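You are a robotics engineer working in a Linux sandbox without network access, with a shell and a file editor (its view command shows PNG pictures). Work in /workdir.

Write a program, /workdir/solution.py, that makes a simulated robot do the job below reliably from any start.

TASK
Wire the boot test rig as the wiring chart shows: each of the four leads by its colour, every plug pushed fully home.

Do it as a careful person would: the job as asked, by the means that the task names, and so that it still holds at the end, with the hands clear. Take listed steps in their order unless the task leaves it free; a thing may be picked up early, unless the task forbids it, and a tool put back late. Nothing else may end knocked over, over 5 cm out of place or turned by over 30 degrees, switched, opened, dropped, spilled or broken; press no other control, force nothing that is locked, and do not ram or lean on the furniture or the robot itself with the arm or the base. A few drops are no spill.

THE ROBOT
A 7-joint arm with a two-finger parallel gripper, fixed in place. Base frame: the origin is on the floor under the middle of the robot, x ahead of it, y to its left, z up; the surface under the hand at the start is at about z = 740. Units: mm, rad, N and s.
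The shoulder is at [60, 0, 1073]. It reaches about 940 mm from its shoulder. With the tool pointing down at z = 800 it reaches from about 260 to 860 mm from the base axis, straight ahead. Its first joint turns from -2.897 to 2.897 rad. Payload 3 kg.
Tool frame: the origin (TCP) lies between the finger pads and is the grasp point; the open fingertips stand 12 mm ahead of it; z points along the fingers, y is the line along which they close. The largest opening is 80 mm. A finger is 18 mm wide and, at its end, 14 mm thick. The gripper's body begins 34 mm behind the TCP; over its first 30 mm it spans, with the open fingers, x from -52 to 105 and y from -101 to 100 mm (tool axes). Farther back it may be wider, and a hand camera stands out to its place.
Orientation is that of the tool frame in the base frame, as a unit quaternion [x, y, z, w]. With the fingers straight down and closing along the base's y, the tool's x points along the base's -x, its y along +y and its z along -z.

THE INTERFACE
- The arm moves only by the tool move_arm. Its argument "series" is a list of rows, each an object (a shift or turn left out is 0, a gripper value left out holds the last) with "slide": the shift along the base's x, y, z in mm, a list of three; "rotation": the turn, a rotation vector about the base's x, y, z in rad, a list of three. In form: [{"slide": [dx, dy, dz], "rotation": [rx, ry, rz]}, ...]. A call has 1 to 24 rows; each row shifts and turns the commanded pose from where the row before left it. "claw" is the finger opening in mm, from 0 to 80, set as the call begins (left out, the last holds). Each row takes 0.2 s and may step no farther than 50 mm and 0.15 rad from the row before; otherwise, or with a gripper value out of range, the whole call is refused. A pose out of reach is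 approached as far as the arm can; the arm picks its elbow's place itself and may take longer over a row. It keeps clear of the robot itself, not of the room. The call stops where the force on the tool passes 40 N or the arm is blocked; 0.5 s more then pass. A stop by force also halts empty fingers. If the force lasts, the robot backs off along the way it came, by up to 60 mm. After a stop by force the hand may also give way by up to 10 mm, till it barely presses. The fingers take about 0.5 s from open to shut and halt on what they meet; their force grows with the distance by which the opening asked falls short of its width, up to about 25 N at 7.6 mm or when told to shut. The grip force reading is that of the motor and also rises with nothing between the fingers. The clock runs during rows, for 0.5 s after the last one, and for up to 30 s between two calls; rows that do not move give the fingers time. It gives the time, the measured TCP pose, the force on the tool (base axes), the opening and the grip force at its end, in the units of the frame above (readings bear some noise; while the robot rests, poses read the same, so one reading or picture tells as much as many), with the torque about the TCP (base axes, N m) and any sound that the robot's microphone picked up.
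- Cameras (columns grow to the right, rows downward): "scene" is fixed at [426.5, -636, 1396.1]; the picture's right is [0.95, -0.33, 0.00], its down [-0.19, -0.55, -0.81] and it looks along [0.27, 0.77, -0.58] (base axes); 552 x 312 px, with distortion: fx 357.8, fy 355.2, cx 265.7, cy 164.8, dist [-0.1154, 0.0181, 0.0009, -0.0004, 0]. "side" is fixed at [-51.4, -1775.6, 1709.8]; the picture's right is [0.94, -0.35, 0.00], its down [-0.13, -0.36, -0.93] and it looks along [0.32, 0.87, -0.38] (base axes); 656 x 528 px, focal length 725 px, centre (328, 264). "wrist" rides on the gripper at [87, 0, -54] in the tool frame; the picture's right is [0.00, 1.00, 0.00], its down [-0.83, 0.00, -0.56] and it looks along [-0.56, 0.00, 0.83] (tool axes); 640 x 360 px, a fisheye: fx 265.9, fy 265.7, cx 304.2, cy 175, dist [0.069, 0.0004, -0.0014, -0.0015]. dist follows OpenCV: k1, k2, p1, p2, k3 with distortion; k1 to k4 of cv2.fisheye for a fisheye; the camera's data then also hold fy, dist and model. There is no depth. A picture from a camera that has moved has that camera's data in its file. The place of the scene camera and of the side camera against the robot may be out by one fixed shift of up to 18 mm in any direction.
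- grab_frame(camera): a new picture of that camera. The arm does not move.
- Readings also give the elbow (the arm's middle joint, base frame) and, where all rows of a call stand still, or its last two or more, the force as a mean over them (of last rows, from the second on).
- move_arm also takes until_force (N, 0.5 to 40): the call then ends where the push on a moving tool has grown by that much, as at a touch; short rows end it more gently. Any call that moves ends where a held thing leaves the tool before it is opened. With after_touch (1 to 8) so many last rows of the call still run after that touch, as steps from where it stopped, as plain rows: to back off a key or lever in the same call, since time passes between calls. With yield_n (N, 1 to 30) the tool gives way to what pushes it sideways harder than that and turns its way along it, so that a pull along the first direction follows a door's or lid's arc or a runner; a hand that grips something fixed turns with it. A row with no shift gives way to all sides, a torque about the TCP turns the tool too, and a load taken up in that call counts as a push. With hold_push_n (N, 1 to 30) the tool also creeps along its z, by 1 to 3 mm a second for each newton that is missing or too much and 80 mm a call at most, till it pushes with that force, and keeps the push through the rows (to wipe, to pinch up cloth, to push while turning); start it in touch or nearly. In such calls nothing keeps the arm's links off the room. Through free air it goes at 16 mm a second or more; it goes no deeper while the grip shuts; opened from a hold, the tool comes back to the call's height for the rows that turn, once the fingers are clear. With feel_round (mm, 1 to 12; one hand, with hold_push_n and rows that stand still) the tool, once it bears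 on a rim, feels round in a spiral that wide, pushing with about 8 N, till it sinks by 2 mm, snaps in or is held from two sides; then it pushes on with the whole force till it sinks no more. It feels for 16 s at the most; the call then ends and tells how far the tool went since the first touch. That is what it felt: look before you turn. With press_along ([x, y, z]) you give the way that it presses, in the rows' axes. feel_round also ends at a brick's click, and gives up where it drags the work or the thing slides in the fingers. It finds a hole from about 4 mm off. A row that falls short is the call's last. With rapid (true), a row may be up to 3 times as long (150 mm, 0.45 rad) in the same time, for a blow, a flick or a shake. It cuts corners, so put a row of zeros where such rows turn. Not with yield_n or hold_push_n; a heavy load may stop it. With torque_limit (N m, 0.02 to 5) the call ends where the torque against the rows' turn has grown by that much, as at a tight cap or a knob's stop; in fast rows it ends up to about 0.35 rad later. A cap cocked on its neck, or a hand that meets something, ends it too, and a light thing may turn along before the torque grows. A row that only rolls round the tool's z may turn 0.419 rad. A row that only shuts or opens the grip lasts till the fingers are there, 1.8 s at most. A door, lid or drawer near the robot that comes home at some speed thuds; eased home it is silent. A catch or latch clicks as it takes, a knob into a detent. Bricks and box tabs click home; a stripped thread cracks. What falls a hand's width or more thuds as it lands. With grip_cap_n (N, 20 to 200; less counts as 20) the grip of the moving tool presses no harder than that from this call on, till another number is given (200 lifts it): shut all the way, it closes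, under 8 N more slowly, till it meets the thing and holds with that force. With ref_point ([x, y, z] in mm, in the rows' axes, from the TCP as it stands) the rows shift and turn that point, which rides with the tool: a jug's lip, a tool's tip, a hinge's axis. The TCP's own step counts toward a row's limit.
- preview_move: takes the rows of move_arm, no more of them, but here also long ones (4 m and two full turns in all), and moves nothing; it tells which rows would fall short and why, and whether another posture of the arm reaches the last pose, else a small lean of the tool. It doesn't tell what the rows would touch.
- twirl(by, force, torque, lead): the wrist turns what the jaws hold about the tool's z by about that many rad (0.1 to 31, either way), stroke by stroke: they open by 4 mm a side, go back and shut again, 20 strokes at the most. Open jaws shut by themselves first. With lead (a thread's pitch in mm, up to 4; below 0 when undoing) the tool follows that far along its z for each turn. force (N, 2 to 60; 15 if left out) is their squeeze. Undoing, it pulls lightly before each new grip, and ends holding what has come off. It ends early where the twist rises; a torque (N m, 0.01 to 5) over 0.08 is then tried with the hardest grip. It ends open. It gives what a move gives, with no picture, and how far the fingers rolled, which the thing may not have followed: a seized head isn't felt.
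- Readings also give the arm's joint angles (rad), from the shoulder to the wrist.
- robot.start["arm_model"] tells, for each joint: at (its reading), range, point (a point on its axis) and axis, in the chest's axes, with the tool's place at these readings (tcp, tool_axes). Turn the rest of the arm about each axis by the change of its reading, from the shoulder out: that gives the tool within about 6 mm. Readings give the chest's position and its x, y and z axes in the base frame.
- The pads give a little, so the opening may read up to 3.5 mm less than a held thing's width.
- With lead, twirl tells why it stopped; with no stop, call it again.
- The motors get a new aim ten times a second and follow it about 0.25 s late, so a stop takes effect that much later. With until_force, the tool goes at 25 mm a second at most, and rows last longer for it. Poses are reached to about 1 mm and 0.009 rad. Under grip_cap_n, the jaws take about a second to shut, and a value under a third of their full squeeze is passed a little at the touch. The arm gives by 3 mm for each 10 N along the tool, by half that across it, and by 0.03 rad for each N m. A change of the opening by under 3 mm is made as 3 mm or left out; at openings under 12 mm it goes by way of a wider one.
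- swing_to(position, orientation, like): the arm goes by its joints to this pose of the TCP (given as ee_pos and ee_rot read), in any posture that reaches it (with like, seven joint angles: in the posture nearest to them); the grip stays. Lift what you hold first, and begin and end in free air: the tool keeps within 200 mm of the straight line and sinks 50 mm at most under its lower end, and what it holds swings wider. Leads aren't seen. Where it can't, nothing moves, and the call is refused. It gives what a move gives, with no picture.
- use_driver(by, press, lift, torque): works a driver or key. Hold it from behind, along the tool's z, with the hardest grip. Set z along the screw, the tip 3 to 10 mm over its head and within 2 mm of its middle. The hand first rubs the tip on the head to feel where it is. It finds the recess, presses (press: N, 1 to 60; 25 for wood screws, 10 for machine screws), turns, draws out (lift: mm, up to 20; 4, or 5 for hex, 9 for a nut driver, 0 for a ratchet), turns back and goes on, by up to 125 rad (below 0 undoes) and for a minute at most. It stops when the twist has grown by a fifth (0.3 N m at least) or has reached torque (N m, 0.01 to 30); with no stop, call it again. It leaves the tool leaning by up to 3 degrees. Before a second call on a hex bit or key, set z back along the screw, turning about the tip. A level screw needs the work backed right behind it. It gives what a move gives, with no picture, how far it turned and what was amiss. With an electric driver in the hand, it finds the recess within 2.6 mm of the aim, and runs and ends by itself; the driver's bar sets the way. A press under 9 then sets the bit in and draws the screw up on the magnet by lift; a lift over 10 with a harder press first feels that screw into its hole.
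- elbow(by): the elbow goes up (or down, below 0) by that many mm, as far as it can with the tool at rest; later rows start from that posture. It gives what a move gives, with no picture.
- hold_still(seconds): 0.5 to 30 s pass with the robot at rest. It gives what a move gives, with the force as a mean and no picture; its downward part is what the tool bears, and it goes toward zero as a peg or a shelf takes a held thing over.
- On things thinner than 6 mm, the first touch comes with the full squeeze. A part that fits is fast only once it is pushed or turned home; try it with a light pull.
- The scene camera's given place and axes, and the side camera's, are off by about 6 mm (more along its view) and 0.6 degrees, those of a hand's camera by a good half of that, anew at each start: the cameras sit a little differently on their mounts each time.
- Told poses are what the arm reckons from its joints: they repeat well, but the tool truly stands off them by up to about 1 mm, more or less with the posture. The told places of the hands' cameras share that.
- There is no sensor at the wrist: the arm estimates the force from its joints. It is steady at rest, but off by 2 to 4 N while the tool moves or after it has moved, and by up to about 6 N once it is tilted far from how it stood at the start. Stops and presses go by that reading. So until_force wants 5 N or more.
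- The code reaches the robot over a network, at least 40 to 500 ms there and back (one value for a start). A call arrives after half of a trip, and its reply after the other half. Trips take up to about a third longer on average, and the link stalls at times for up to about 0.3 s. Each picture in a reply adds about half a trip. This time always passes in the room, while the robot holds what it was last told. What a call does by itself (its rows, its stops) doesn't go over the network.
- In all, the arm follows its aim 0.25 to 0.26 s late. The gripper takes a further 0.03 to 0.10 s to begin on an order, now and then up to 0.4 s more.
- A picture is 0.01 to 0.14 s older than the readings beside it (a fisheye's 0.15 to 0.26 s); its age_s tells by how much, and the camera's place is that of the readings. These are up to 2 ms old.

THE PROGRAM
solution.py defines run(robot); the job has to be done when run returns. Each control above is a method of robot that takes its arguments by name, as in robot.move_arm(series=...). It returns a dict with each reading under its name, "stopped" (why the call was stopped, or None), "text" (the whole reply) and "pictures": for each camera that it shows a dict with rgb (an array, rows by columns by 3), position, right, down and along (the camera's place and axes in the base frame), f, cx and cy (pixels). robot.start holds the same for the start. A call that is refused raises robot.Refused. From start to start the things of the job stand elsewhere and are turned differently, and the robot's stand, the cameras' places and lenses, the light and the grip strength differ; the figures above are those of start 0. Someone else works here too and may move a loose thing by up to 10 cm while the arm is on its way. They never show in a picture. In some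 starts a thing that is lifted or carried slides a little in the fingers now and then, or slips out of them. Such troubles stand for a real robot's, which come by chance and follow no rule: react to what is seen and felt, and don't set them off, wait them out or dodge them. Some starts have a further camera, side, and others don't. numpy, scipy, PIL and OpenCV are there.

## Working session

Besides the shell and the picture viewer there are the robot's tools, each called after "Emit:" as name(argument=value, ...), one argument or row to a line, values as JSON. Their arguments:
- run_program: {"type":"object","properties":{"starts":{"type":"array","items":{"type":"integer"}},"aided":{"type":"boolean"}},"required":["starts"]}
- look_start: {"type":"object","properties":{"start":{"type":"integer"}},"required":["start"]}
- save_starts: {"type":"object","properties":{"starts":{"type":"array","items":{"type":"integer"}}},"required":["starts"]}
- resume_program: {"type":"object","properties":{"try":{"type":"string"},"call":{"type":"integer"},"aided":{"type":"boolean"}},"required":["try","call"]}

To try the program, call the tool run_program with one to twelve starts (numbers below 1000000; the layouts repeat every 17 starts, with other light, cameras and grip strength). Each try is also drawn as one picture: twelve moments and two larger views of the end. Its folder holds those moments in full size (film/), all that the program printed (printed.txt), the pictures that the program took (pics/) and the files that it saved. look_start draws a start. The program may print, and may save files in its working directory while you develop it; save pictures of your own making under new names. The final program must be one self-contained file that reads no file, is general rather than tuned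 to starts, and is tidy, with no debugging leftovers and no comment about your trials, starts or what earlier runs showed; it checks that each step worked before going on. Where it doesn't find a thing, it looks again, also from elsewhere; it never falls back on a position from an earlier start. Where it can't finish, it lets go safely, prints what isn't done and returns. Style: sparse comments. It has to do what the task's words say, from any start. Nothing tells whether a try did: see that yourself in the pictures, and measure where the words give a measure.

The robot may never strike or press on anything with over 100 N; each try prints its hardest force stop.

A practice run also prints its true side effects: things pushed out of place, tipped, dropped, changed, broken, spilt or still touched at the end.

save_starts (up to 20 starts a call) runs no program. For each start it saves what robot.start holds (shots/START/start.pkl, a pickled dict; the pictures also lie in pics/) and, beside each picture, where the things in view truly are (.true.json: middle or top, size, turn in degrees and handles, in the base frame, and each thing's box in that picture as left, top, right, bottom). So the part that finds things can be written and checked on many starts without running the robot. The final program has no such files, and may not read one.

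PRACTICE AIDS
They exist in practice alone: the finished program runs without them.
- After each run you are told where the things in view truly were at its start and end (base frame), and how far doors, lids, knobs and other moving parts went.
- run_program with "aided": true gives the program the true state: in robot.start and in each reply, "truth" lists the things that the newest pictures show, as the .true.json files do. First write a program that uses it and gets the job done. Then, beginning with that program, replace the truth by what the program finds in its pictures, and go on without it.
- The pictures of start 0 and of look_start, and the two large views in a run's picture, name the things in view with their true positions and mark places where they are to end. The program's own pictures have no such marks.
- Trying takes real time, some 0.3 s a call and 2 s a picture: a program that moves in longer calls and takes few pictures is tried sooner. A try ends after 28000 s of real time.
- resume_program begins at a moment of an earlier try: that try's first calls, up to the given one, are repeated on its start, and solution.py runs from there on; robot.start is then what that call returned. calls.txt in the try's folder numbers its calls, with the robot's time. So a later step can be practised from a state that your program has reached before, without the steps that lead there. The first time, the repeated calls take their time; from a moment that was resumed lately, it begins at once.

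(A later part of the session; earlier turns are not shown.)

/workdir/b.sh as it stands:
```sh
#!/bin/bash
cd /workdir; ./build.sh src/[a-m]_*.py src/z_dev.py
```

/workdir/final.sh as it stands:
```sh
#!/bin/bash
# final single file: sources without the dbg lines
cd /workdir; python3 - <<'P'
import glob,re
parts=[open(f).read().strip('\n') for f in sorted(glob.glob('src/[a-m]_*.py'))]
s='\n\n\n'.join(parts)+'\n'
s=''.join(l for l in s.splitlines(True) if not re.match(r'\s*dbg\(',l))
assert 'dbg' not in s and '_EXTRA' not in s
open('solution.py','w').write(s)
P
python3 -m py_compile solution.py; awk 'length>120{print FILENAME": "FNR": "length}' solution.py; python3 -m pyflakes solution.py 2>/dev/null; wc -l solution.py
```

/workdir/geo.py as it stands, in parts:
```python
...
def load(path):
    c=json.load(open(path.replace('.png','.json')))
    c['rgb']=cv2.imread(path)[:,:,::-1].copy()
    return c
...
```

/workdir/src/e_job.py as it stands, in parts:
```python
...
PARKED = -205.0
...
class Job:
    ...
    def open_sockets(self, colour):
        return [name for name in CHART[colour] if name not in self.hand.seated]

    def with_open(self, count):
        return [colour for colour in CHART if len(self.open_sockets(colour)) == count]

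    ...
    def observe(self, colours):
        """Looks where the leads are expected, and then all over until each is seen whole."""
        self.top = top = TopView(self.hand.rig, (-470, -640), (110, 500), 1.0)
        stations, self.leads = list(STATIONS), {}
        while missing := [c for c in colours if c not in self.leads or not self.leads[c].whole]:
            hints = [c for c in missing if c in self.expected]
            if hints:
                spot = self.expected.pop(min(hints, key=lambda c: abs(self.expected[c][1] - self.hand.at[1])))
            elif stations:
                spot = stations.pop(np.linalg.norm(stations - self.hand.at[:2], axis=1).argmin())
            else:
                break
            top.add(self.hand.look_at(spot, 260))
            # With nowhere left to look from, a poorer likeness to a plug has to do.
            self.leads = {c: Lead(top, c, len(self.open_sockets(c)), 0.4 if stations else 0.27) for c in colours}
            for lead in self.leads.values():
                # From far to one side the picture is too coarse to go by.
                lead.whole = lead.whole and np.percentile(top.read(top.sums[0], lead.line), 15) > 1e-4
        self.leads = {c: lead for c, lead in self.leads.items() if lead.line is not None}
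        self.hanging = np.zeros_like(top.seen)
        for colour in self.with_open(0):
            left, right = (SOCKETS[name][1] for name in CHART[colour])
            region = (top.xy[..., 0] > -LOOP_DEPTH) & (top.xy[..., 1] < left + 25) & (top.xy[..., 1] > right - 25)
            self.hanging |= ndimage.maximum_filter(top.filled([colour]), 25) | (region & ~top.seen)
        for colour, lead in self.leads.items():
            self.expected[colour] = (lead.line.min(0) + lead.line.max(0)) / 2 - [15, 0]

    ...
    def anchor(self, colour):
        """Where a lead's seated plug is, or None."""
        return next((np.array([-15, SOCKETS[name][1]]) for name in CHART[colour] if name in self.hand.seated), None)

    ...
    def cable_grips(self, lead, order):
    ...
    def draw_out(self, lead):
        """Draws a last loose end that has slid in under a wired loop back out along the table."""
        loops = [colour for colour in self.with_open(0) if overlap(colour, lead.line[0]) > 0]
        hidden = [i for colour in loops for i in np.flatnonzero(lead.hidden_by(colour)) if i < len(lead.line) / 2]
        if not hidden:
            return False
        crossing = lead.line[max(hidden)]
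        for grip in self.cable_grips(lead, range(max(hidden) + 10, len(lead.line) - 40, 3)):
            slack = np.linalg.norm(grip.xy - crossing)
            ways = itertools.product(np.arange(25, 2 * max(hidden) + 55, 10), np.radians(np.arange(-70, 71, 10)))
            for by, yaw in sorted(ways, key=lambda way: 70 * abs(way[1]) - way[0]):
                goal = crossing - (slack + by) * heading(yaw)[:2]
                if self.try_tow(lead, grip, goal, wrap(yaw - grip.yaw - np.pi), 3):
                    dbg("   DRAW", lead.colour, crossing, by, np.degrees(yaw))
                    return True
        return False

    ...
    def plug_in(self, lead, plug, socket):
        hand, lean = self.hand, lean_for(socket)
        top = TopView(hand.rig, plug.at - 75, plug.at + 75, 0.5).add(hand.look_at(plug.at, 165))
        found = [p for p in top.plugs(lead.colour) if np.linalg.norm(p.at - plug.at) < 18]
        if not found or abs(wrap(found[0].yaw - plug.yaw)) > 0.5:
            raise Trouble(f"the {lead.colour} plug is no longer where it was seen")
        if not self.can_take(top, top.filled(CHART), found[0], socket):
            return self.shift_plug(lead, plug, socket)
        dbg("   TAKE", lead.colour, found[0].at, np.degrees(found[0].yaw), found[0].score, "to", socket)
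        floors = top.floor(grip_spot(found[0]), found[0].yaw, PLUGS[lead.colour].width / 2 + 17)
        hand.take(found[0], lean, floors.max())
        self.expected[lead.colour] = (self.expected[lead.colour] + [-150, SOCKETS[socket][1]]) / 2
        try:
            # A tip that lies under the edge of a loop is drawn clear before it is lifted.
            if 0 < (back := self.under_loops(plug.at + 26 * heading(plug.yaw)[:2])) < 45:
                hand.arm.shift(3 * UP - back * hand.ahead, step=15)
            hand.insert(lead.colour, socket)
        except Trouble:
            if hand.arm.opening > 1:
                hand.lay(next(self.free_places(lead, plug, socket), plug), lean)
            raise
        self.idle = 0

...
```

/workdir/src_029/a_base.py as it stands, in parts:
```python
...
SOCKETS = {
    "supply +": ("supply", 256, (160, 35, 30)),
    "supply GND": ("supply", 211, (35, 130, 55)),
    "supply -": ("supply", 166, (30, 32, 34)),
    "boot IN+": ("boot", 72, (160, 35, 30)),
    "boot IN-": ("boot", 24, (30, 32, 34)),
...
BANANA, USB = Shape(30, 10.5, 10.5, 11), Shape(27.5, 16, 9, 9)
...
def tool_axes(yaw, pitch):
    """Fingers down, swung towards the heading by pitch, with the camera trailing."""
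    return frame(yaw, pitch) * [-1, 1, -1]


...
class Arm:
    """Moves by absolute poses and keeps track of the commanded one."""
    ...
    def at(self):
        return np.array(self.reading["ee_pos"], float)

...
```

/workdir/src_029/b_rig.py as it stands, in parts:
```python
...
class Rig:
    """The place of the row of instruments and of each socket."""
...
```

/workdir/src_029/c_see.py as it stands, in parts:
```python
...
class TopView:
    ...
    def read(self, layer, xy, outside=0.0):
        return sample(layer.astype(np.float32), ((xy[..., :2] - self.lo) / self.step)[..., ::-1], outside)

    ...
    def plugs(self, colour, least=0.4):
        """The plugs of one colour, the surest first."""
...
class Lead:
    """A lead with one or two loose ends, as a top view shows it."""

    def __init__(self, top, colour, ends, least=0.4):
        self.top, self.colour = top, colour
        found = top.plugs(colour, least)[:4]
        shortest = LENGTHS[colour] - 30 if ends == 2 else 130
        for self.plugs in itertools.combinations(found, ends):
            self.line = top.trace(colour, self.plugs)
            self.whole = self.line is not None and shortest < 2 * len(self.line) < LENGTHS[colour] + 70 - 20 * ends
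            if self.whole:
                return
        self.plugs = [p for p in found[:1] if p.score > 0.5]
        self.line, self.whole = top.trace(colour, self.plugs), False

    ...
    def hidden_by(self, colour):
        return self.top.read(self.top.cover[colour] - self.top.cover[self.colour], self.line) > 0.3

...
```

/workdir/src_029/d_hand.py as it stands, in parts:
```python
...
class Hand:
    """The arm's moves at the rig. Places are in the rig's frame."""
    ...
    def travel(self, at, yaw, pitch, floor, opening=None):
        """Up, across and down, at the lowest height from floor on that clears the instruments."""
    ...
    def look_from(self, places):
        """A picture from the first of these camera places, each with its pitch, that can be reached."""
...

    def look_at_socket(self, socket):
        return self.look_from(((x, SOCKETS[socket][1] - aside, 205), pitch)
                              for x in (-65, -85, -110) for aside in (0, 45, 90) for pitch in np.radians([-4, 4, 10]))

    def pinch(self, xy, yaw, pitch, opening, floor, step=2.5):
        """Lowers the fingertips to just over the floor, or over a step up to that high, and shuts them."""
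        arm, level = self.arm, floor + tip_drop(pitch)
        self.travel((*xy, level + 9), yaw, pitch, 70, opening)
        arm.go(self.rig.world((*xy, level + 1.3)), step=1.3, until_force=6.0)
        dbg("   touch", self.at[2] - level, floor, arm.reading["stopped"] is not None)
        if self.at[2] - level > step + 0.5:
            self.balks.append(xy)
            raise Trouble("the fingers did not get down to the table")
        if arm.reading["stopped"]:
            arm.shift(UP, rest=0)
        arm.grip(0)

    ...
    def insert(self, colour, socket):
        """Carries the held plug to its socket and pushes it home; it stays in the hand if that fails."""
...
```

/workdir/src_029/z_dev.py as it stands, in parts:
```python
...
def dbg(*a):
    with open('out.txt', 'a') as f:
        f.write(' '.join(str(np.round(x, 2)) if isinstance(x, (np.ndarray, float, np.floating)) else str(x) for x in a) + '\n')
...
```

Emit:
run_program(
  starts=[195560,673651,896079],
)

```text
start 195560: the program ran to its end; ended at 491 s after 262 calls; force stops 0; side effects: none; picture: runs/030_start195560/film.png
truly, at the start (base frame, mm): red lead middle [592.0, 199.0, 745.0]; red plug middle [670.0, 285.0, 747.0], turned -76.0 degrees; red plug middle [701.0, 159.0, 747.0], turned -76.0 degrees; black lead middle [554.0, 491.0, 744.0]; black plug middle [634.0, 565.0, 747.0], turned -77.0 degrees; black plug middle [658.0, 457.0, 747.0], turned -77.0 degrees; yellow lead middle [668.0, -203.0, 744.0]; yellow plug middle [706.0, -85.0, 747.0], turned -55.0 degrees; yellow plug middle [792.0, -208.0, 747.0], turned -55.0 degrees; white lead middle [528.0, 132.0, 744.0]; white plug middle [626.0, 235.0, 746.0], turned -88.0 degrees; white plug middle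 [633.0, 35.0, 746.0], turned -88.0 degrees
truly, at the end (base frame, mm): red lead middle [628.0, 419.0, 767.0]; red plug middle [717.0, 510.0, 784.0], turned -90.0 degrees; red plug middle [717.0, 327.0, 784.0], turned -91.0 degrees; black lead middle [627.0, 350.0, 769.0]; black plug middle [717.0, 420.0, 784.0], turned -91.0 degrees; black plug middle [717.0, 279.0, 784.0], turned -90.0 degrees; yellow lead middle [626.0, 126.0, 764.0]; yellow plug middle [717.0, 231.0, 784.0], turned -90.0 degrees; yellow plug middle [717.0, 33.0, 784.0], turned -91.0 degrees; white lead middle [628.0, 49.0, 763.0]; white plug middle [715.0, 183.0, 784.0], turned -90.0 degrees; white plug middle [715.0, -85.0, 784.0], turned -90.0 degrees; heat tape roll middle [965.0, 720.0, 750.0], turned -90.0 degrees
Trying again: the lead was missed.
All four leads are wired.

start 673651: the program ran to its end; ended at 612 s after 283 calls; force stops 0; side effects: none; picture: runs/030_start673651/film.png
truly, at the start (base frame, mm): red lead middle [592.0, 199.0, 745.0]; red plug middle [670.0, 285.0, 747.0], turned -76.0 degrees; red plug middle [701.0, 159.0, 747.0], turned -76.0 degrees; black lead middle [554.0, 491.0, 744.0]; black plug middle [634.0, 565.0, 747.0], turned -77.0 degrees; black plug middle [658.0, 457.0, 747.0], turned -77.0 degrees; yellow lead middle [668.0, -203.0, 744.0]; yellow plug middle [706.0, -85.0, 747.0], turned -55.0 degrees; yellow plug middle [792.0, -208.0, 747.0], turned -55.0 degrees; white lead middle [528.0, 132.0, 744.0]; white plug middle [626.0, 235.0, 746.0], turned -88.0 degrees; white plug middle [633.0, 35.0, 746.0], turned -88.0 degrees
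truly, at the end (base frame, mm): red lead middle [628.0, 419.0, 768.0]; red plug middle [717.0, 510.0, 784.0], turned -90.0 degrees; red plug middle [717.0, 327.0, 784.0], turned -90.0 degrees; black lead middle [627.0, 350.0, 770.0]; black plug middle [717.0, 420.0, 784.0], turned -91.0 degrees; black plug middle [717.0, 279.0, 784.0], turned -90.0 degrees; yellow lead middle [628.0, 127.0, 764.0]; yellow plug middle [717.0, 231.0, 784.0], turned -90.0 degrees; yellow plug middle [717.0, 33.0, 784.0], turned -90.0 degrees; white lead middle [628.0, 49.0, 764.0]; white plug middle [715.0, 183.0, 784.0], turned -90.0 degrees; white plug middle [715.0, -85.0, 784.0], turned -90.0 degrees; heat tape roll middle [965.0, 720.0, 750.0], turned -90.0 degrees
Trying again: no room to move the yellow plug.
All four leads are wired.

start 896079: the program ran to its end; ended at 567 s after 304 calls; force stops 0; side effects: none; picture: runs/030_start896079/film.png
truly, at the start (base frame, mm): red lead middle [592.0, 199.0, 745.0]; red plug middle [670.0, 285.0, 747.0], turned -76.0 degrees; red plug middle [701.0, 159.0, 747.0], turned -76.0 degrees; black lead middle [554.0, 491.0, 744.0]; black plug middle [634.0, 565.0, 747.0], turned -77.0 degrees; black plug middle [658.0, 457.0, 747.0], turned -77.0 degrees; yellow lead middle [668.0, -203.0, 744.0]; yellow plug middle [706.0, -85.0, 747.0], turned -55.0 degrees; yellow plug middle [792.0, -208.0, 747.0], turned -55.0 degrees; white lead middle [528.0, 132.0, 744.0]; white plug middle [626.0, 235.0, 746.0], turned -88.0 degrees; white plug middle [633.0, 35.0, 746.0], turned -88.0 degrees
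truly, at the end (base frame, mm): red lead middle [628.0, 419.0, 768.0]; red plug middle [717.0, 510.0, 784.0], turned -90.0 degrees; red plug middle [717.0, 327.0, 784.0], turned -90.0 degrees; black lead middle [627.0, 350.0, 770.0]; black plug middle [717.0, 420.0, 784.0], turned -91.0 degrees; black plug middle [717.0, 279.0, 784.0], turned -90.0 degrees; yellow lead middle [627.0, 123.0, 764.0]; yellow plug middle [717.0, 231.0, 784.0], turned -90.0 degrees; yellow plug middle [717.0, 33.0, 784.0], turned -90.0 degrees; white lead middle [628.0, 49.0, 764.0]; white plug middle [715.0, 183.0, 784.0], turned -90.0 degrees; white plug middle [715.0, -85.0, 784.0], turned -90.0 degrees; heat tape roll middle [965.0, 720.0, 750.0], turned -90.0 degrees
All four leads are wired.
```

```bash
cd /workdir && for d in runs/030_*; do echo == $d; grep -v '^      \|^   touch \|^real\|GAP' $d/out.txt | awk '/TAKE yellow/{f=1} f' | cut -c1-130; grep -c "heard: pop" $d/out.txt; done
```

```text
== runs/030_start195560
   TAKE yellow [-259.75 -396.12] 3.15 0.89 to boot SENSE
   INSERT yellow boot SENSE True [11.82 -0.28 -0.29]
   HOME [11.92 -0.08 -0.49] [-25.2, -4.7, 5.6]
STATE t 387.9 7 {'y': ([(-56, -286, -37, 0.74)], 402, True)}
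   TOW [-143.75 -211.  ] -60.34 3.8 18 [-230.15 -107.26] 10.34 3
   TROUBLE the lead was missed
STATE t 407.2 7 {'y': ([(-56, -288, -39, 0.72)], 394, True)}
   TOW [-146.54 -205.24] -64.51 3.8 18 [-234.1  -102.46] 14.51 3
   DRAW yellow [-123.03 -234.83] 135 -50.0
STATE t 428.4 7 {'y': ([(-141, -178, -35, 0.77)], 388, True)}
   TAKE yellow [-141.6 -176.2] -34.58 0.9 to meter V
   INSERT yellow meter V True [11.96  0.37  0.45]
   HOME [12.06  0.27  0.55] [-24.8, 0.2, 5.2]
0
== runs/030_start673651
   TAKE yellow [-261.38 -384.75] 7.71 0.91 to boot SENSE
   INSERT yellow boot SENSE True [11.78 -0.33 -0.06]
   HOME [11.98 -0.13  0.14] [-24.3, -3.1, 8.0]
STATE t 489.4 7 {'y': ([(-107, -283, -48, 0.54)], 402, True)}
   TOW [-148.45 -237.54] -45.64 3.8 18 [-220.21 -230.89] 25.64 3
   DRAW yellow [-123.46 -266.11] 65 -20.0
STATE t 512.3 7 {'y': ([(-23, -9, 9, 0.44)], 284, True)}
   TROUBLE no room to move the yellow plug
STATE t 516.6 7 {'y': ([(-212, -243, -61, 0.55)], 388, True)}
   TOW [-212.5 -242.7] -61.15 10.5 24.5 [-165. -225.] 1.15 20
   SHIFT yellow [-165. -225.] -60.0
STATE t 540.5 7 {'y': ([(-166, -222, -45, 0.67)], 388, True)}
   TAKE yellow [-165.8  -221.31] -43.72 0.91 to meter V
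   INSERT yellow meter V True [11.37 -0.34 -0.07]
   HOME [12.47 -0.04  0.23] [-22.4, 1.8, 9.0]
0
== runs/030_start896079
   TAKE yellow [-266.5  -390.25] 2.86 0.91 to boot SENSE
   INSERT yellow boot SENSE True [11.14  0.14  0.19]
   HOME [11.24  0.14  0.29] [-25.6, -2.2, 5.1]
STATE t 411.6 7 {'y': ([(-26, -288, -35, 0.7)], 192, True)}
   TOW [ -89.54 -246.21] -33.61 3.8 32 [-101.89 -237.7 ] 0.0 3
   FEED yellow 15
STATE t 430.7 7 {'y': ([(-41, -281, -37, 0.84)], 408, True)}
   TOW [ -92.81 -243.11] -32.14 3.8 32 [-104.77 -234.06] 0.0 3
   FEED yellow 15
STATE t 451.5 7 {'y': ([(-53, -271, -36, 0.67)], 402, True)}
   TOW [-147.45 -192.09] -62.36 3.8 18 [-233.33  -87.9 ] 12.36 3
   DRAW yellow [-122.36 -220.15] 135 -50.0
STATE t 472.2 7 {'y': ([(-139, -164, -35, 0.72)], 388, True)}
   TOW [-223.78 -103.22] -51.56 3.8 32 [-256.59  -80.35] 0.0 50
   FEED yellow 40
STATE t 493.0 7 {'y': ([(-174, -146, -35, 0.77)], 386, True)}
   TAKE yellow [-173.54 -144.88] -34.01 0.9 to meter V
   INSERT yellow meter V True [11.39  0.09  0.31]
   HOME [11.39  0.09  0.31] [-24.4, -1.0, 3.2]
   CHECK boot IN+ 1.0
0
```

```bash
cd /workdir && python3 - <<'P'
p='src/e_job.py'; s=open(p).read()
s=s.replace('''        hidden = [i for colour in loops for i in np.flatnonzero(lead.hidden_by(colour)) if i < len(lead.line) / 2]
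        if not hidden:
            return False
        crossing = lead.line[max(hidden)]
        for grip in self.cable_grips(lead, range(max(hidden) + 10, len(lead.line) - 40, 3)):
            slack = np.linalg.norm(grip.xy - crossing)
            ways = itertools.product(np.arange(25, 2 * max(hidden) + 55, 10), np.radians(np.arange(-70, 71, 10)))
''','''        under = max((i for colour in loops for i in np.flatnonzero(lead.hidden_by(colour)[:90])), default=None)
        if under is None:
            return False
        crossing = lead.line[under]
        for grip in self.cable_grips(lead, range(under + 10, min(under + 60, len(lead.line) - 5), 3)):
            slack = np.linalg.norm(grip.xy - crossing)
            ways = itertools.product(np.arange(25, 2 * under + 55, 10), np.radians(np.arange(-70, 71, 10)))
''')
s=s.replace('''            hand.insert(lead.colour, socket)
''','''            # From far to one side it goes sideways first, or its mate would be dragged in under a loop.
            aside = plug.at[1] - SOCKETS[socket][1]
            if abs(aside) > 320 and len(lead.plugs) == 2 and self.with_open(0):
                hand.travel((min(hand.at[0], PARKED - 40), SOCKETS[socket][1] + 80 * np.sign(aside), 72), 0.0, lean, 72)
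                dbg("   SIDEWAYS")
            hand.insert(lead.colour, socket)
''')
s=s.replace('''            self.leads = {c: Lead(top, c, len(self.open_sockets(c)), 0.4 if stations else 0.27) for c in colours}
''','''            self.leads = {c: Lead(top, c, self.anchor(c), 0.4 if stations else 0.27) for c in colours}
''')
open(p,'w').write(s)
p='src/c_see.py'; s=open(p).read()
old='''    """A lead with one or two loose ends, as a top view shows it."""

    def __init__(self, top, colour, ends, least=0.4):
        self.top, self.colour = top, colour
        found = top.plugs(colour, least)[:4]
'''
assert old in s
s=s.replace(old,'''    """A lead with two loose ends, or with one and a plug seated at the anchor, as a top view shows it."""

    def __init__(self, top, colour, anchor, least):
        self.top, self.colour = top, colour
        ends = 2 if anchor is None else 1
        found = [p for p in top.plugs(colour, least) if ends == 2 or np.linalg.norm(p.at - anchor) > 40][:4]
''')
open(p,'w').write(s)
P
grep -n 'Lead(' src/*.py; ./b.sh
```

```text
src/e_job.py:63:            self.leads = {c: Lead(top, c, self.anchor(c), 0.4 if stations else 0.27) for c in colours}
```

Emit:
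run_program(
  starts=[195560,673651,896079,1715,16335,681154],
)

```text
start 195560: the program ran to its end; ended at 474 s after 252 calls; force stops 0; side effects: none; picture: runs/031_start195560/film.png
truly, at the start (base frame, mm): red lead middle [592.0, 199.0, 745.0]; red plug middle [670.0, 285.0, 747.0], turned -76.0 degrees; red plug middle [701.0, 159.0, 747.0], turned -76.0 degrees; black lead middle [554.0, 491.0, 744.0]; black plug middle [634.0, 565.0, 747.0], turned -77.0 degrees; black plug middle [658.0, 457.0, 747.0], turned -77.0 degrees; yellow lead middle [668.0, -203.0, 744.0]; yellow plug middle [706.0, -85.0, 747.0], turned -55.0 degrees; yellow plug middle [792.0, -208.0, 747.0], turned -55.0 degrees; white lead middle [528.0, 132.0, 744.0]; white plug middle [626.0, 235.0, 746.0], turned -88.0 degrees; white plug middle [633.0, 35.0, 746.0], turned -88.0 degrees
truly, at the end (base frame, mm): red lead middle [628.0, 419.0, 767.0]; red plug middle [717.0, 510.0, 784.0], turned -90.0 degrees; red plug middle [717.0, 327.0, 784.0], turned -91.0 degrees; black lead middle [627.0, 350.0, 768.0]; black plug middle [717.0, 420.0, 784.0], turned -91.0 degrees; black plug middle [717.0, 279.0, 784.0], turned -90.0 degrees; yellow lead middle [626.0, 132.0, 765.0]; yellow plug middle [717.0, 231.0, 784.0], turned -91.0 degrees; yellow plug middle [717.0, 33.0, 784.0], turned -90.0 degrees; white lead middle [628.0, 49.0, 764.0]; white plug middle [715.0, 183.0, 784.0], turned -90.0 degrees; white plug middle [715.0, -85.0, 784.0], turned -90.0 degrees; heat tape roll middle [965.0, 720.0, 750.0], turned -90.0 degrees
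All four leads are wired.

start 673651: the program ran to its end; ended at 537 s after 251 calls; force stops 0; side effects: none; picture: runs/031_start673651/film.png
truly, at the start (base frame, mm): red lead middle [592.0, 199.0, 745.0]; red plug middle [670.0, 285.0, 747.0], turned -76.0 degrees; red plug middle [701.0, 159.0, 747.0], turned -76.0 degrees; black lead middle [554.0, 491.0, 744.0]; black plug middle [634.0, 565.0, 747.0], turned -77.0 degrees; black plug middle [658.0, 457.0, 747.0], turned -77.0 degrees; yellow lead middle [668.0, -203.0, 744.0]; yellow plug middle [706.0, -85.0, 747.0], turned -55.0 degrees; yellow plug middle [792.0, -208.0, 747.0], turned -55.0 degrees; white lead middle [528.0, 132.0, 744.0]; white plug middle [626.0, 235.0, 746.0], turned -88.0 degrees; white plug middle [633.0, 35.0, 746.0], turned -88.0 degrees
truly, at the end (base frame, mm): red lead middle [628.0, 419.0, 767.0]; red plug middle [717.0, 510.0, 784.0], turned -90.0 degrees; red plug middle [717.0, 327.0, 784.0], turned -90.0 degrees; black lead middle [627.0, 350.0, 769.0]; black plug middle [717.0, 420.0, 784.0], turned -91.0 degrees; black plug middle [717.0, 279.0, 784.0], turned -90.0 degrees; yellow lead middle [627.0, 134.0, 766.0]; yellow plug middle [717.0, 231.0, 784.0], turned -90.0 degrees; yellow plug middle [717.0, 33.0, 784.0], turned -90.0 degrees; white lead middle [628.0, 49.0, 764.0]; white plug middle [715.0, 183.0, 784.0], turned -90.0 degrees; white plug middle [715.0, -85.0, 784.0], turned -90.0 degrees; heat tape roll middle [965.0, 720.0, 750.0], turned -90.0 degrees
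All four leads are wired.

start 896079: the program ran to its end; ended at 483 s after 261 calls; force stops 0; side effects: none; picture: runs/031_start896079/film.png
truly, at the start (base frame, mm): red lead middle [592.0, 199.0, 745.0]; red plug middle [670.0, 285.0, 747.0], turned -76.0 degrees; red plug middle [701.0, 159.0, 747.0], turned -76.0 degrees; black lead middle [554.0, 491.0, 744.0]; black plug middle [634.0, 565.0, 747.0], turned -77.0 degrees; black plug middle [658.0, 457.0, 747.0], turned -77.0 degrees; yellow lead middle [668.0, -203.0, 744.0]; yellow plug middle [706.0, -85.0, 747.0], turned -55.0 degrees; yellow plug middle [792.0, -208.0, 747.0], turned -55.0 degrees; white lead middle [528.0, 132.0, 744.0]; white plug middle [626.0, 235.0, 746.0], turned -88.0 degrees; white plug middle [633.0, 35.0, 746.0], turned -88.0 degrees
truly, at the end (base frame, mm): red lead middle [628.0, 419.0, 768.0]; red plug middle [717.0, 510.0, 784.0], turned -91.0 degrees; red plug middle [717.0, 327.0, 784.0], turned -90.0 degrees; black lead middle [627.0, 350.0, 770.0]; black plug middle [717.0, 420.0, 784.0], turned -90.0 degrees; black plug middle [717.0, 279.0, 784.0], turned -90.0 degrees; yellow lead middle [627.0, 131.0, 764.0]; yellow plug middle [717.0, 231.0, 784.0], turned -90.0 degrees; yellow plug middle [717.0, 33.0, 784.0], turned -90.0 degrees; white lead middle [628.0, 48.0, 765.0]; white plug middle [715.0, 183.0, 784.0], turned -90.0 degrees; white plug middle [715.0, -85.0, 784.0], turned -90.0 degrees; heat tape roll middle [965.0, 720.0, 750.0], turned -90.0 degrees
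All four leads are wired.

start 1715: the program ran to its end; ended at 517 s after 277 calls; force stops 1, the hardest at 40 N; side effects: none; picture: runs/031_start1715/film.png
truly, at the start (base frame, mm): red lead middle [591.0, 230.0, 744.0]; red plug middle [686.0, 296.0, 747.0], turned -89.0 degrees; red plug middle [688.0, 166.0, 747.0], turned -89.0 degrees; black lead middle [552.0, 462.0, 744.0]; black plug middle [619.0, 548.0, 747.0], turned -68.0 degrees; black plug middle [659.0, 446.0, 747.0], turned -68.0 degrees; yellow lead middle [625.0, -180.0, 744.0]; yellow plug middle [665.0, -63.0, 747.0], turned -56.0 degrees; yellow plug middle [749.0, -187.0, 747.0], turned -56.0 degrees; white lead middle [511.0, 259.0, 743.0]; white plug middle [620.0, 350.0, 746.0], turned -94.0 degrees; white plug middle [604.0, 151.0, 746.0], turned -94.0 degrees
truly, at the end (base frame, mm): red lead middle [628.0, 419.0, 767.0]; red plug middle [717.0, 510.0, 784.0], turned -90.0 degrees; red plug middle [717.0, 327.0, 783.0], turned -90.0 degrees; black lead middle [627.0, 350.0, 769.0]; black plug middle [717.0, 420.0, 784.0], turned -90.0 degrees; black plug middle [717.0, 279.0, 784.0], turned -90.0 degrees; yellow lead middle [627.0, 130.0, 762.0]; yellow plug middle [717.0, 231.0, 784.0], turned -90.0 degrees; yellow plug middle [717.0, 33.0, 783.0], turned -90.0 degrees; white lead middle [629.0, 49.0, 759.0]; white plug middle [715.0, 183.0, 783.0], turned -90.0 degrees; white plug middle [715.0, -85.0, 783.0], turned -90.0 degrees; heat tape roll middle [965.0, 720.0, 750.0], turned -90.0 degrees
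All four leads are wired.

start 16335: the program ran to its end; ended at 575 s after 289 calls; force stops 0; side effects: none; picture: runs/031_start16335/film.png
truly, at the start (base frame, mm): red lead middle [591.0, 230.0, 744.0]; red plug middle [686.0, 296.0, 747.0], turned -89.0 degrees; red plug middle [688.0, 166.0, 747.0], turned -89.0 degrees; black lead middle [552.0, 462.0, 744.0]; black plug middle [619.0, 548.0, 747.0], turned -68.0 degrees; black plug middle [659.0, 446.0, 747.0], turned -68.0 degrees; yellow lead middle [625.0, -180.0, 744.0]; yellow plug middle [665.0, -63.0, 747.0], turned -56.0 degrees; yellow plug middle [749.0, -187.0, 747.0], turned -56.0 degrees; white lead middle [511.0, 259.0, 743.0]; white plug middle [620.0, 350.0, 746.0], turned -94.0 degrees; white plug middle [604.0, 151.0, 746.0], turned -94.0 degrees
truly, at the end (base frame, mm): red lead middle [628.0, 420.0, 768.0]; red plug middle [717.0, 510.0, 784.0], turned -91.0 degrees; red plug middle [717.0, 327.0, 784.0], turned -90.0 degrees; black lead middle [627.0, 350.0, 769.0]; black plug middle [717.0, 420.0, 784.0], turned -91.0 degrees; black plug middle [717.0, 279.0, 784.0], turned -90.0 degrees; yellow lead middle [626.0, 132.0, 766.0]; yellow plug middle [717.0, 231.0, 784.0], turned -90.0 degrees; yellow plug middle [717.0, 33.0, 784.0], turned -90.0 degrees; white lead middle [628.0, 49.0, 763.0]; white plug middle [715.0, 183.0, 784.0], turned -90.0 degrees; white plug middle [715.0, -85.0, 784.0], turned -90.0 degrees; heat tape roll middle [965.0, 720.0, 750.0], turned -90.0 degrees
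All four leads are wired.

start 681154: the program ran to its end; ended at 511 s after 276 calls; force stops 0; side effects: none; picture: runs/031_start681154/film.png
truly, at the start (base frame, mm): red lead middle [591.0, 230.0, 744.0]; red plug middle [686.0, 296.0, 747.0], turned -89.0 degrees; red plug middle [688.0, 166.0, 747.0], turned -89.0 degrees; black lead middle [552.0, 462.0, 744.0]; black plug middle [619.0, 548.0, 747.0], turned -68.0 degrees; black plug middle [659.0, 446.0, 747.0], turned -68.0 degrees; yellow lead middle [625.0, -180.0, 744.0]; yellow plug middle [665.0, -63.0, 747.0], turned -56.0 degrees; yellow plug middle [749.0, -187.0, 747.0], turned -56.0 degrees; white lead middle [511.0, 259.0, 743.0]; white plug middle [620.0, 350.0, 746.0], turned -94.0 degrees; white plug middle [604.0, 151.0, 746.0], turned -94.0 degrees
truly, at the end (base frame, mm): red lead middle [628.0, 419.0, 768.0]; red plug middle [717.0, 510.0, 784.0], turned -90.0 degrees; red plug middle [717.0, 327.0, 784.0], turned -90.0 degrees; black lead middle [627.0, 350.0, 770.0]; black plug middle [717.0, 420.0, 784.0], turned -91.0 degrees; black plug middle [717.0, 279.0, 784.0], turned -90.0 degrees; yellow lead middle [626.0, 132.0, 767.0]; yellow plug middle [717.0, 231.0, 784.0], turned -90.0 degrees; yellow plug middle [717.0, 33.0, 784.0], turned -90.0 degrees; white lead middle [628.0, 49.0, 764.0]; white plug middle [715.0, 183.0, 784.0], turned -90.0 degrees; white plug middle [715.0, -85.0, 784.0], turned -90.0 degrees; heat tape roll middle [965.0, 720.0, 750.0], turned -90.0 degrees
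All four leads are wired.
```

```bash
cd /workdir && python3 t26.py 031 | grep '^y'; for d in runs/031_*; do echo == $d $(grep -c SIDEWAYS $d/out.txt) pops $(grep -c "pop" $d/out.txt); grep -v '^      \|^   touch \|^real\|GAP\|HOME' $d/out.txt | awk '/SIDEWAYS/{f=1} f' | grep -v 'INSERT.*True' | cut -c1-100; done; python3 - <<'P'
import pickle
L=pickle.load(open('/workdir/runs/031_start1715/log.pkl','rb'))
print(type(L), list(L)[:5] if isinstance(L,dict) else len(L))
P
grep -n "passed 40\|40 N" runs/031_start1715/out.txt | cut -c1-300
```

```text
y boot SENSE 031_start195560 (-266, -390, 6) (-199, -491, 23) -> (-233, -235, -85)
y boot SENSE 031_start673651 (-264, -388, 5) (-196, -488, 22) -> (-236, -237, -87)
y boot SENSE 031_start896079 (-262, -387, 8) (-192, -480, 21) -> (-253, -234, -94)
y boot SENSE 031_start1715 (-258, -367, 5) (-193, -475, 17) -> (-257, -237, -97)
y boot SENSE 031_start16335 (-259, -361, 9) (-191, -470, 16) -> (-235, -259, -96)
y boot SENSE 031_start681154 (-255, -330, 23) (-194, -471, 19) -> (-167, -285, -75)
== runs/031_start16335 1 pops 0
   SIDEWAYS
STATE t 445.2 7 {'y': ([(-235, -259, -96, 0.62)], 400, True)}
   TOW [-235.11 -259.12] 83.72 10.5 24.5 [-165. -225.] 36.28 50
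   SHIFT yellow [-165. -225.] -60.0
STATE t 473.0 7 {'y': ([(-164, -225, -61, 0.79)], 390, True)}
   TAKE yellow [-163.88 -224.62] -60.0 0.92 to meter V
   CHECK supply - None
   CHECK supply + None
== runs/031_start1715 1 pops 0
   SIDEWAYS
STATE t 401.4 7 {'y': ([(-257, -237, -97, 0.75)], 392, True)}
   TOW [-257.43 -236.94] 83.44 10.5 24.5 [-180. -210.] 37.11 20
   SHIFT yellow [-180. -210.] -59.46
STATE t 423.8 7 {'y': ([(-179, -211, -59, 0.71)], 388, True)}
   TAKE yellow [-178.25 -210.38] -58.57 0.89 to meter V
   INSERT yellow meter V False [ 7.9   0.37 -0.59]
   FEEL yellow meter V rock_into True [12.5   0.37 -0.49]
   CHECK boot USB 1.5
   CHECK boot IN+ 1.5
== runs/031_start195560 1 pops 0
   SIDEWAYS
STATE t 391.8 7 {'y': ([(-233, -235, -85, 0.63)], 394, True)}
   TOW [-232.88 -234.75] -85.13 10.5 24.5 [-165. -225.] 25.13 20
   SHIFT yellow [-165. -225.] -60.0
STATE t 413.0 7 {'y': ([(-164, -227, -61, 0.74)], 392, True)}
   TAKE yellow [-163.62 -225.21] -59.71 0.92 to meter V
== runs/031_start673651 1 pops 0
   SIDEWAYS
STATE t 442.5 7 {'y': ([(-236, -237, -87, 0.68)], 394, True)}
   TOW [-223.16  -93.52] 43.65 3.8 32 [-152.41  -81.89] 0.0 20
   SHIFT yellow [-165. -225.] -60.0
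STATE t 467.8 7 {'y': ([(-208, -206, -72, 0.68)], 390, True)}
   TAKE yellow [-206.99 -206.48] -70.86 0.86 to meter V
== runs/031_start681154 0 pops 0
== runs/031_start896079 1 pops 0
   SIDEWAYS
STATE t 380.1 7 {'y': ([(-253, -234, -94, 0.64)], 394, True)}
   TOW [-252.88 -234.12] 86.28 10.5 24.5 [-180. -210.] 34.27 20
   SHIFT yellow [-180. -210.] -59.46
STATE t 405.9 7 {'y': ([(-179, -211, -60, 0.81)], 392, True)}
   TAKE yellow [-178.5 -210.7] -59.14 0.92 to meter V
   CHECK supply + 1.0
<class 'dict'> ['views', 'rig']
291:      move t 445.6 [706.8, 33.7, 794.7] [ 0. 22. -0.] F [-0.6, 0.1, 1.5] w 9.5 29.7 False {'hold_push_n': 24.0, 'ref_point': [28.0973397581771, -0.39016822368948567, -9.591191509235387]} ['heard: snap', 'stopped in row 12: the force on the tool passed its limit at 40 N (the read'] q [-0.1, 0.7, 
```

```bash
cd /workdir && grep 'GAP\|CHECK' runs/031_start16335/out.txt | cut -c1-80; grep -h 'CHECK' runs/02[78]_*/out.txt runs/03[01]_*/out.txt | sort | uniq -c | sort -rn | head -12; python3 - <<'P'
import glob,os
from PIL import Image,ImageDraw
d='runs/031_start16335'
pics=sorted(glob.glob(d+'/pics/*wrist*.png'))
im=Image.new('RGB',(640*2,360))
for k,f in enumerate(pics[-2:]):
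    p=Image.open(f).convert('RGB'); im.paste(p,(640*k,0))
im.save('v/chk.png')
P
```

```text
   GAP dock USB 0.0 14.87 7.2
   GAP meter V -0.5 10.64 6.71
   GAP boot USB 0.5 15.32 7.12
   GAP boot SENSE 0.5 10.45 6.54
   GAP boot IN- -0.5 9.95 5.8
   GAP boot IN+ 0.5 10.94 6.93
   GAP supply - 4.5 5.04 0.25
   CHECK supply - None
   GAP supply + 12.5 5.03 0.24
   CHECK supply + None
      5    CHECK boot IN+ 1.0
      4    CHECK boot USB 1.0
      3    CHECK supply - None
      3    CHECK supply + 1.0
      2    CHECK boot IN+ 1.5
      1    CHECK supply - 1.0
      1    CHECK supply + None
      1    CHECK dock USB 1.0
      1    CHECK boot USB 1.5
      1    CHECK boot SENSE 1.0
      1    CHECK boot IN- None
```

View /workdir/v/chk.png

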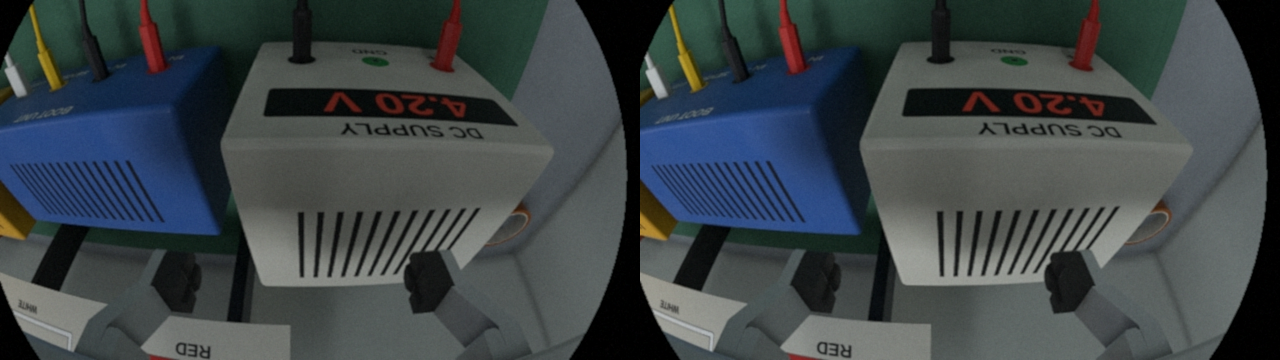

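```bash
cd /workdir && python3 - <<'P'
p='src/d_hand.py'; s=open(p).read()
old=s[s.index('    def look_at_socket'):s.index('    def pinch')]
new='''    def look_at_socket(self, socket):
        return self.look_from(((x, SOCKETS[socket][1] - aside, 205), np.radians(pitch))
                              for x, pitches in ((-65, (-4,)), (-85, (-4, 4)), (-110, (-4, 4, 10)))
                              for aside in (0, 45, 90) for pitch in pitches)

'''
s=s.replace(old,new); open(p,'w').write(s)
P
./final.sh; cat > t27.py <<'P'
import pickle,glob,numpy as np, solution as S
class R:
    def __init__(s,st): s.start=st
    def grab_frame(s,camera): return s.start
for f in sorted(glob.glob('shots/*/start.pkl'))[:17:4]:
    st=pickle.load(open(f,'rb')); arm=S.Arm(R(st))
    for o in ((730,155),(730,255),(780,155)):
        h=S.Hand(arm,S.Rig((*o,742),0.0)); out=[]
        h.hover=lambda at,yaw,pitch,op: out.append((round(np.degrees(pitch)),(at+S.tool_axes(0,pitch)@[87,0,-54]).round().astype(int).tolist()[:2]))
        arm.look=lambda:None
        for n in ('supply +','supply -','boot IN+','dock USB'): h.look_at_socket(n)
        print(f,o,out)
P
python3 t27.py
```

```text
1233 solution.py
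shots/0/start.pkl (730, 155) [(-4, [-65, 211]), (-4, [-65, 166]), (-4, [-65, 72]), (-4, [-65, -340])]
shots/0/start.pkl (730, 255) [(4, [-85, 166]), (-4, [-65, 121]), (-4, [-65, 72]), (-4, [-65, -340])]
shots/0/start.pkl (780, 155) [(4, [-85, 211]), (-4, [-65, 76]), (-4, [-65, 72]), (-4, [-65, -340])]
shots/12/start.pkl (730, 155) [(-4, [-65, 211]), (-4, [-65, 166]), (-4, [-65, 72]), (-4, [-65, -340])]
shots/12/start.pkl (730, 255) [(4, [-85, 166]), (-4, [-65, 121]), (-4, [-65, 72]), (-4, [-65, -340])]
shots/12/start.pkl (780, 155) [(4, [-85, 211]), (-4, [-65, 76]), (-4, [-65, 72]), (-4, [-65, -340])]
shots/16/start.pkl (730, 155) [(-4, [-65, 211]), (-4, [-65, 166]), (-4, [-65, 72]), (-4, [-65, -340])]
shots/16/start.pkl (730, 255) [(4, [-85, 166]), (-4, [-65, 121]), (-4, [-65, 72]), (-4, [-65, -340])]
shots/16/start.pkl (780, 155) [(4, [-85, 211]), (-4, [-65, 76]), (-4, [-65, 72]), (-4, [-65, -340])]
shots/5/start.pkl (730, 155) [(-4, [-65, 211]), (-4, [-65, 166]), (-4, [-65, 72]), (-4, [-65, -340])]
shots/5/start.pkl (730, 255) [(4, [-85, 166]), (-4, [-65, 121]), (-4, [-65, 72]), (-4, [-65, -340])]
shots/5/start.pkl (780, 155) [(4, [-85, 211]), (-4, [-65, 76]), (-4, [-65, 72]), (-4, [-65, -340])]
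shots/9/start.pkl (730, 155) [(-4, [-65, 211]), (-4, [-65, 166]), (-4, [-65, 72]), (-4, [-65, -340])]
shots/9/start.pkl (730, 255) [(4, [-85, 166]), (-4, [-65, 121]), (-4, [-65, 72]), (-4, [-65, -340])]
shots/9/start.pkl (780, 155) [(4, [-85, 211]), (-4, [-65, 76]), (-4, [-65, 72]), (-4, [-65, -340])]
```

```bash
cd /workdir && cp -r src src_032 && ./b.sh
```

```text
(no output)
```

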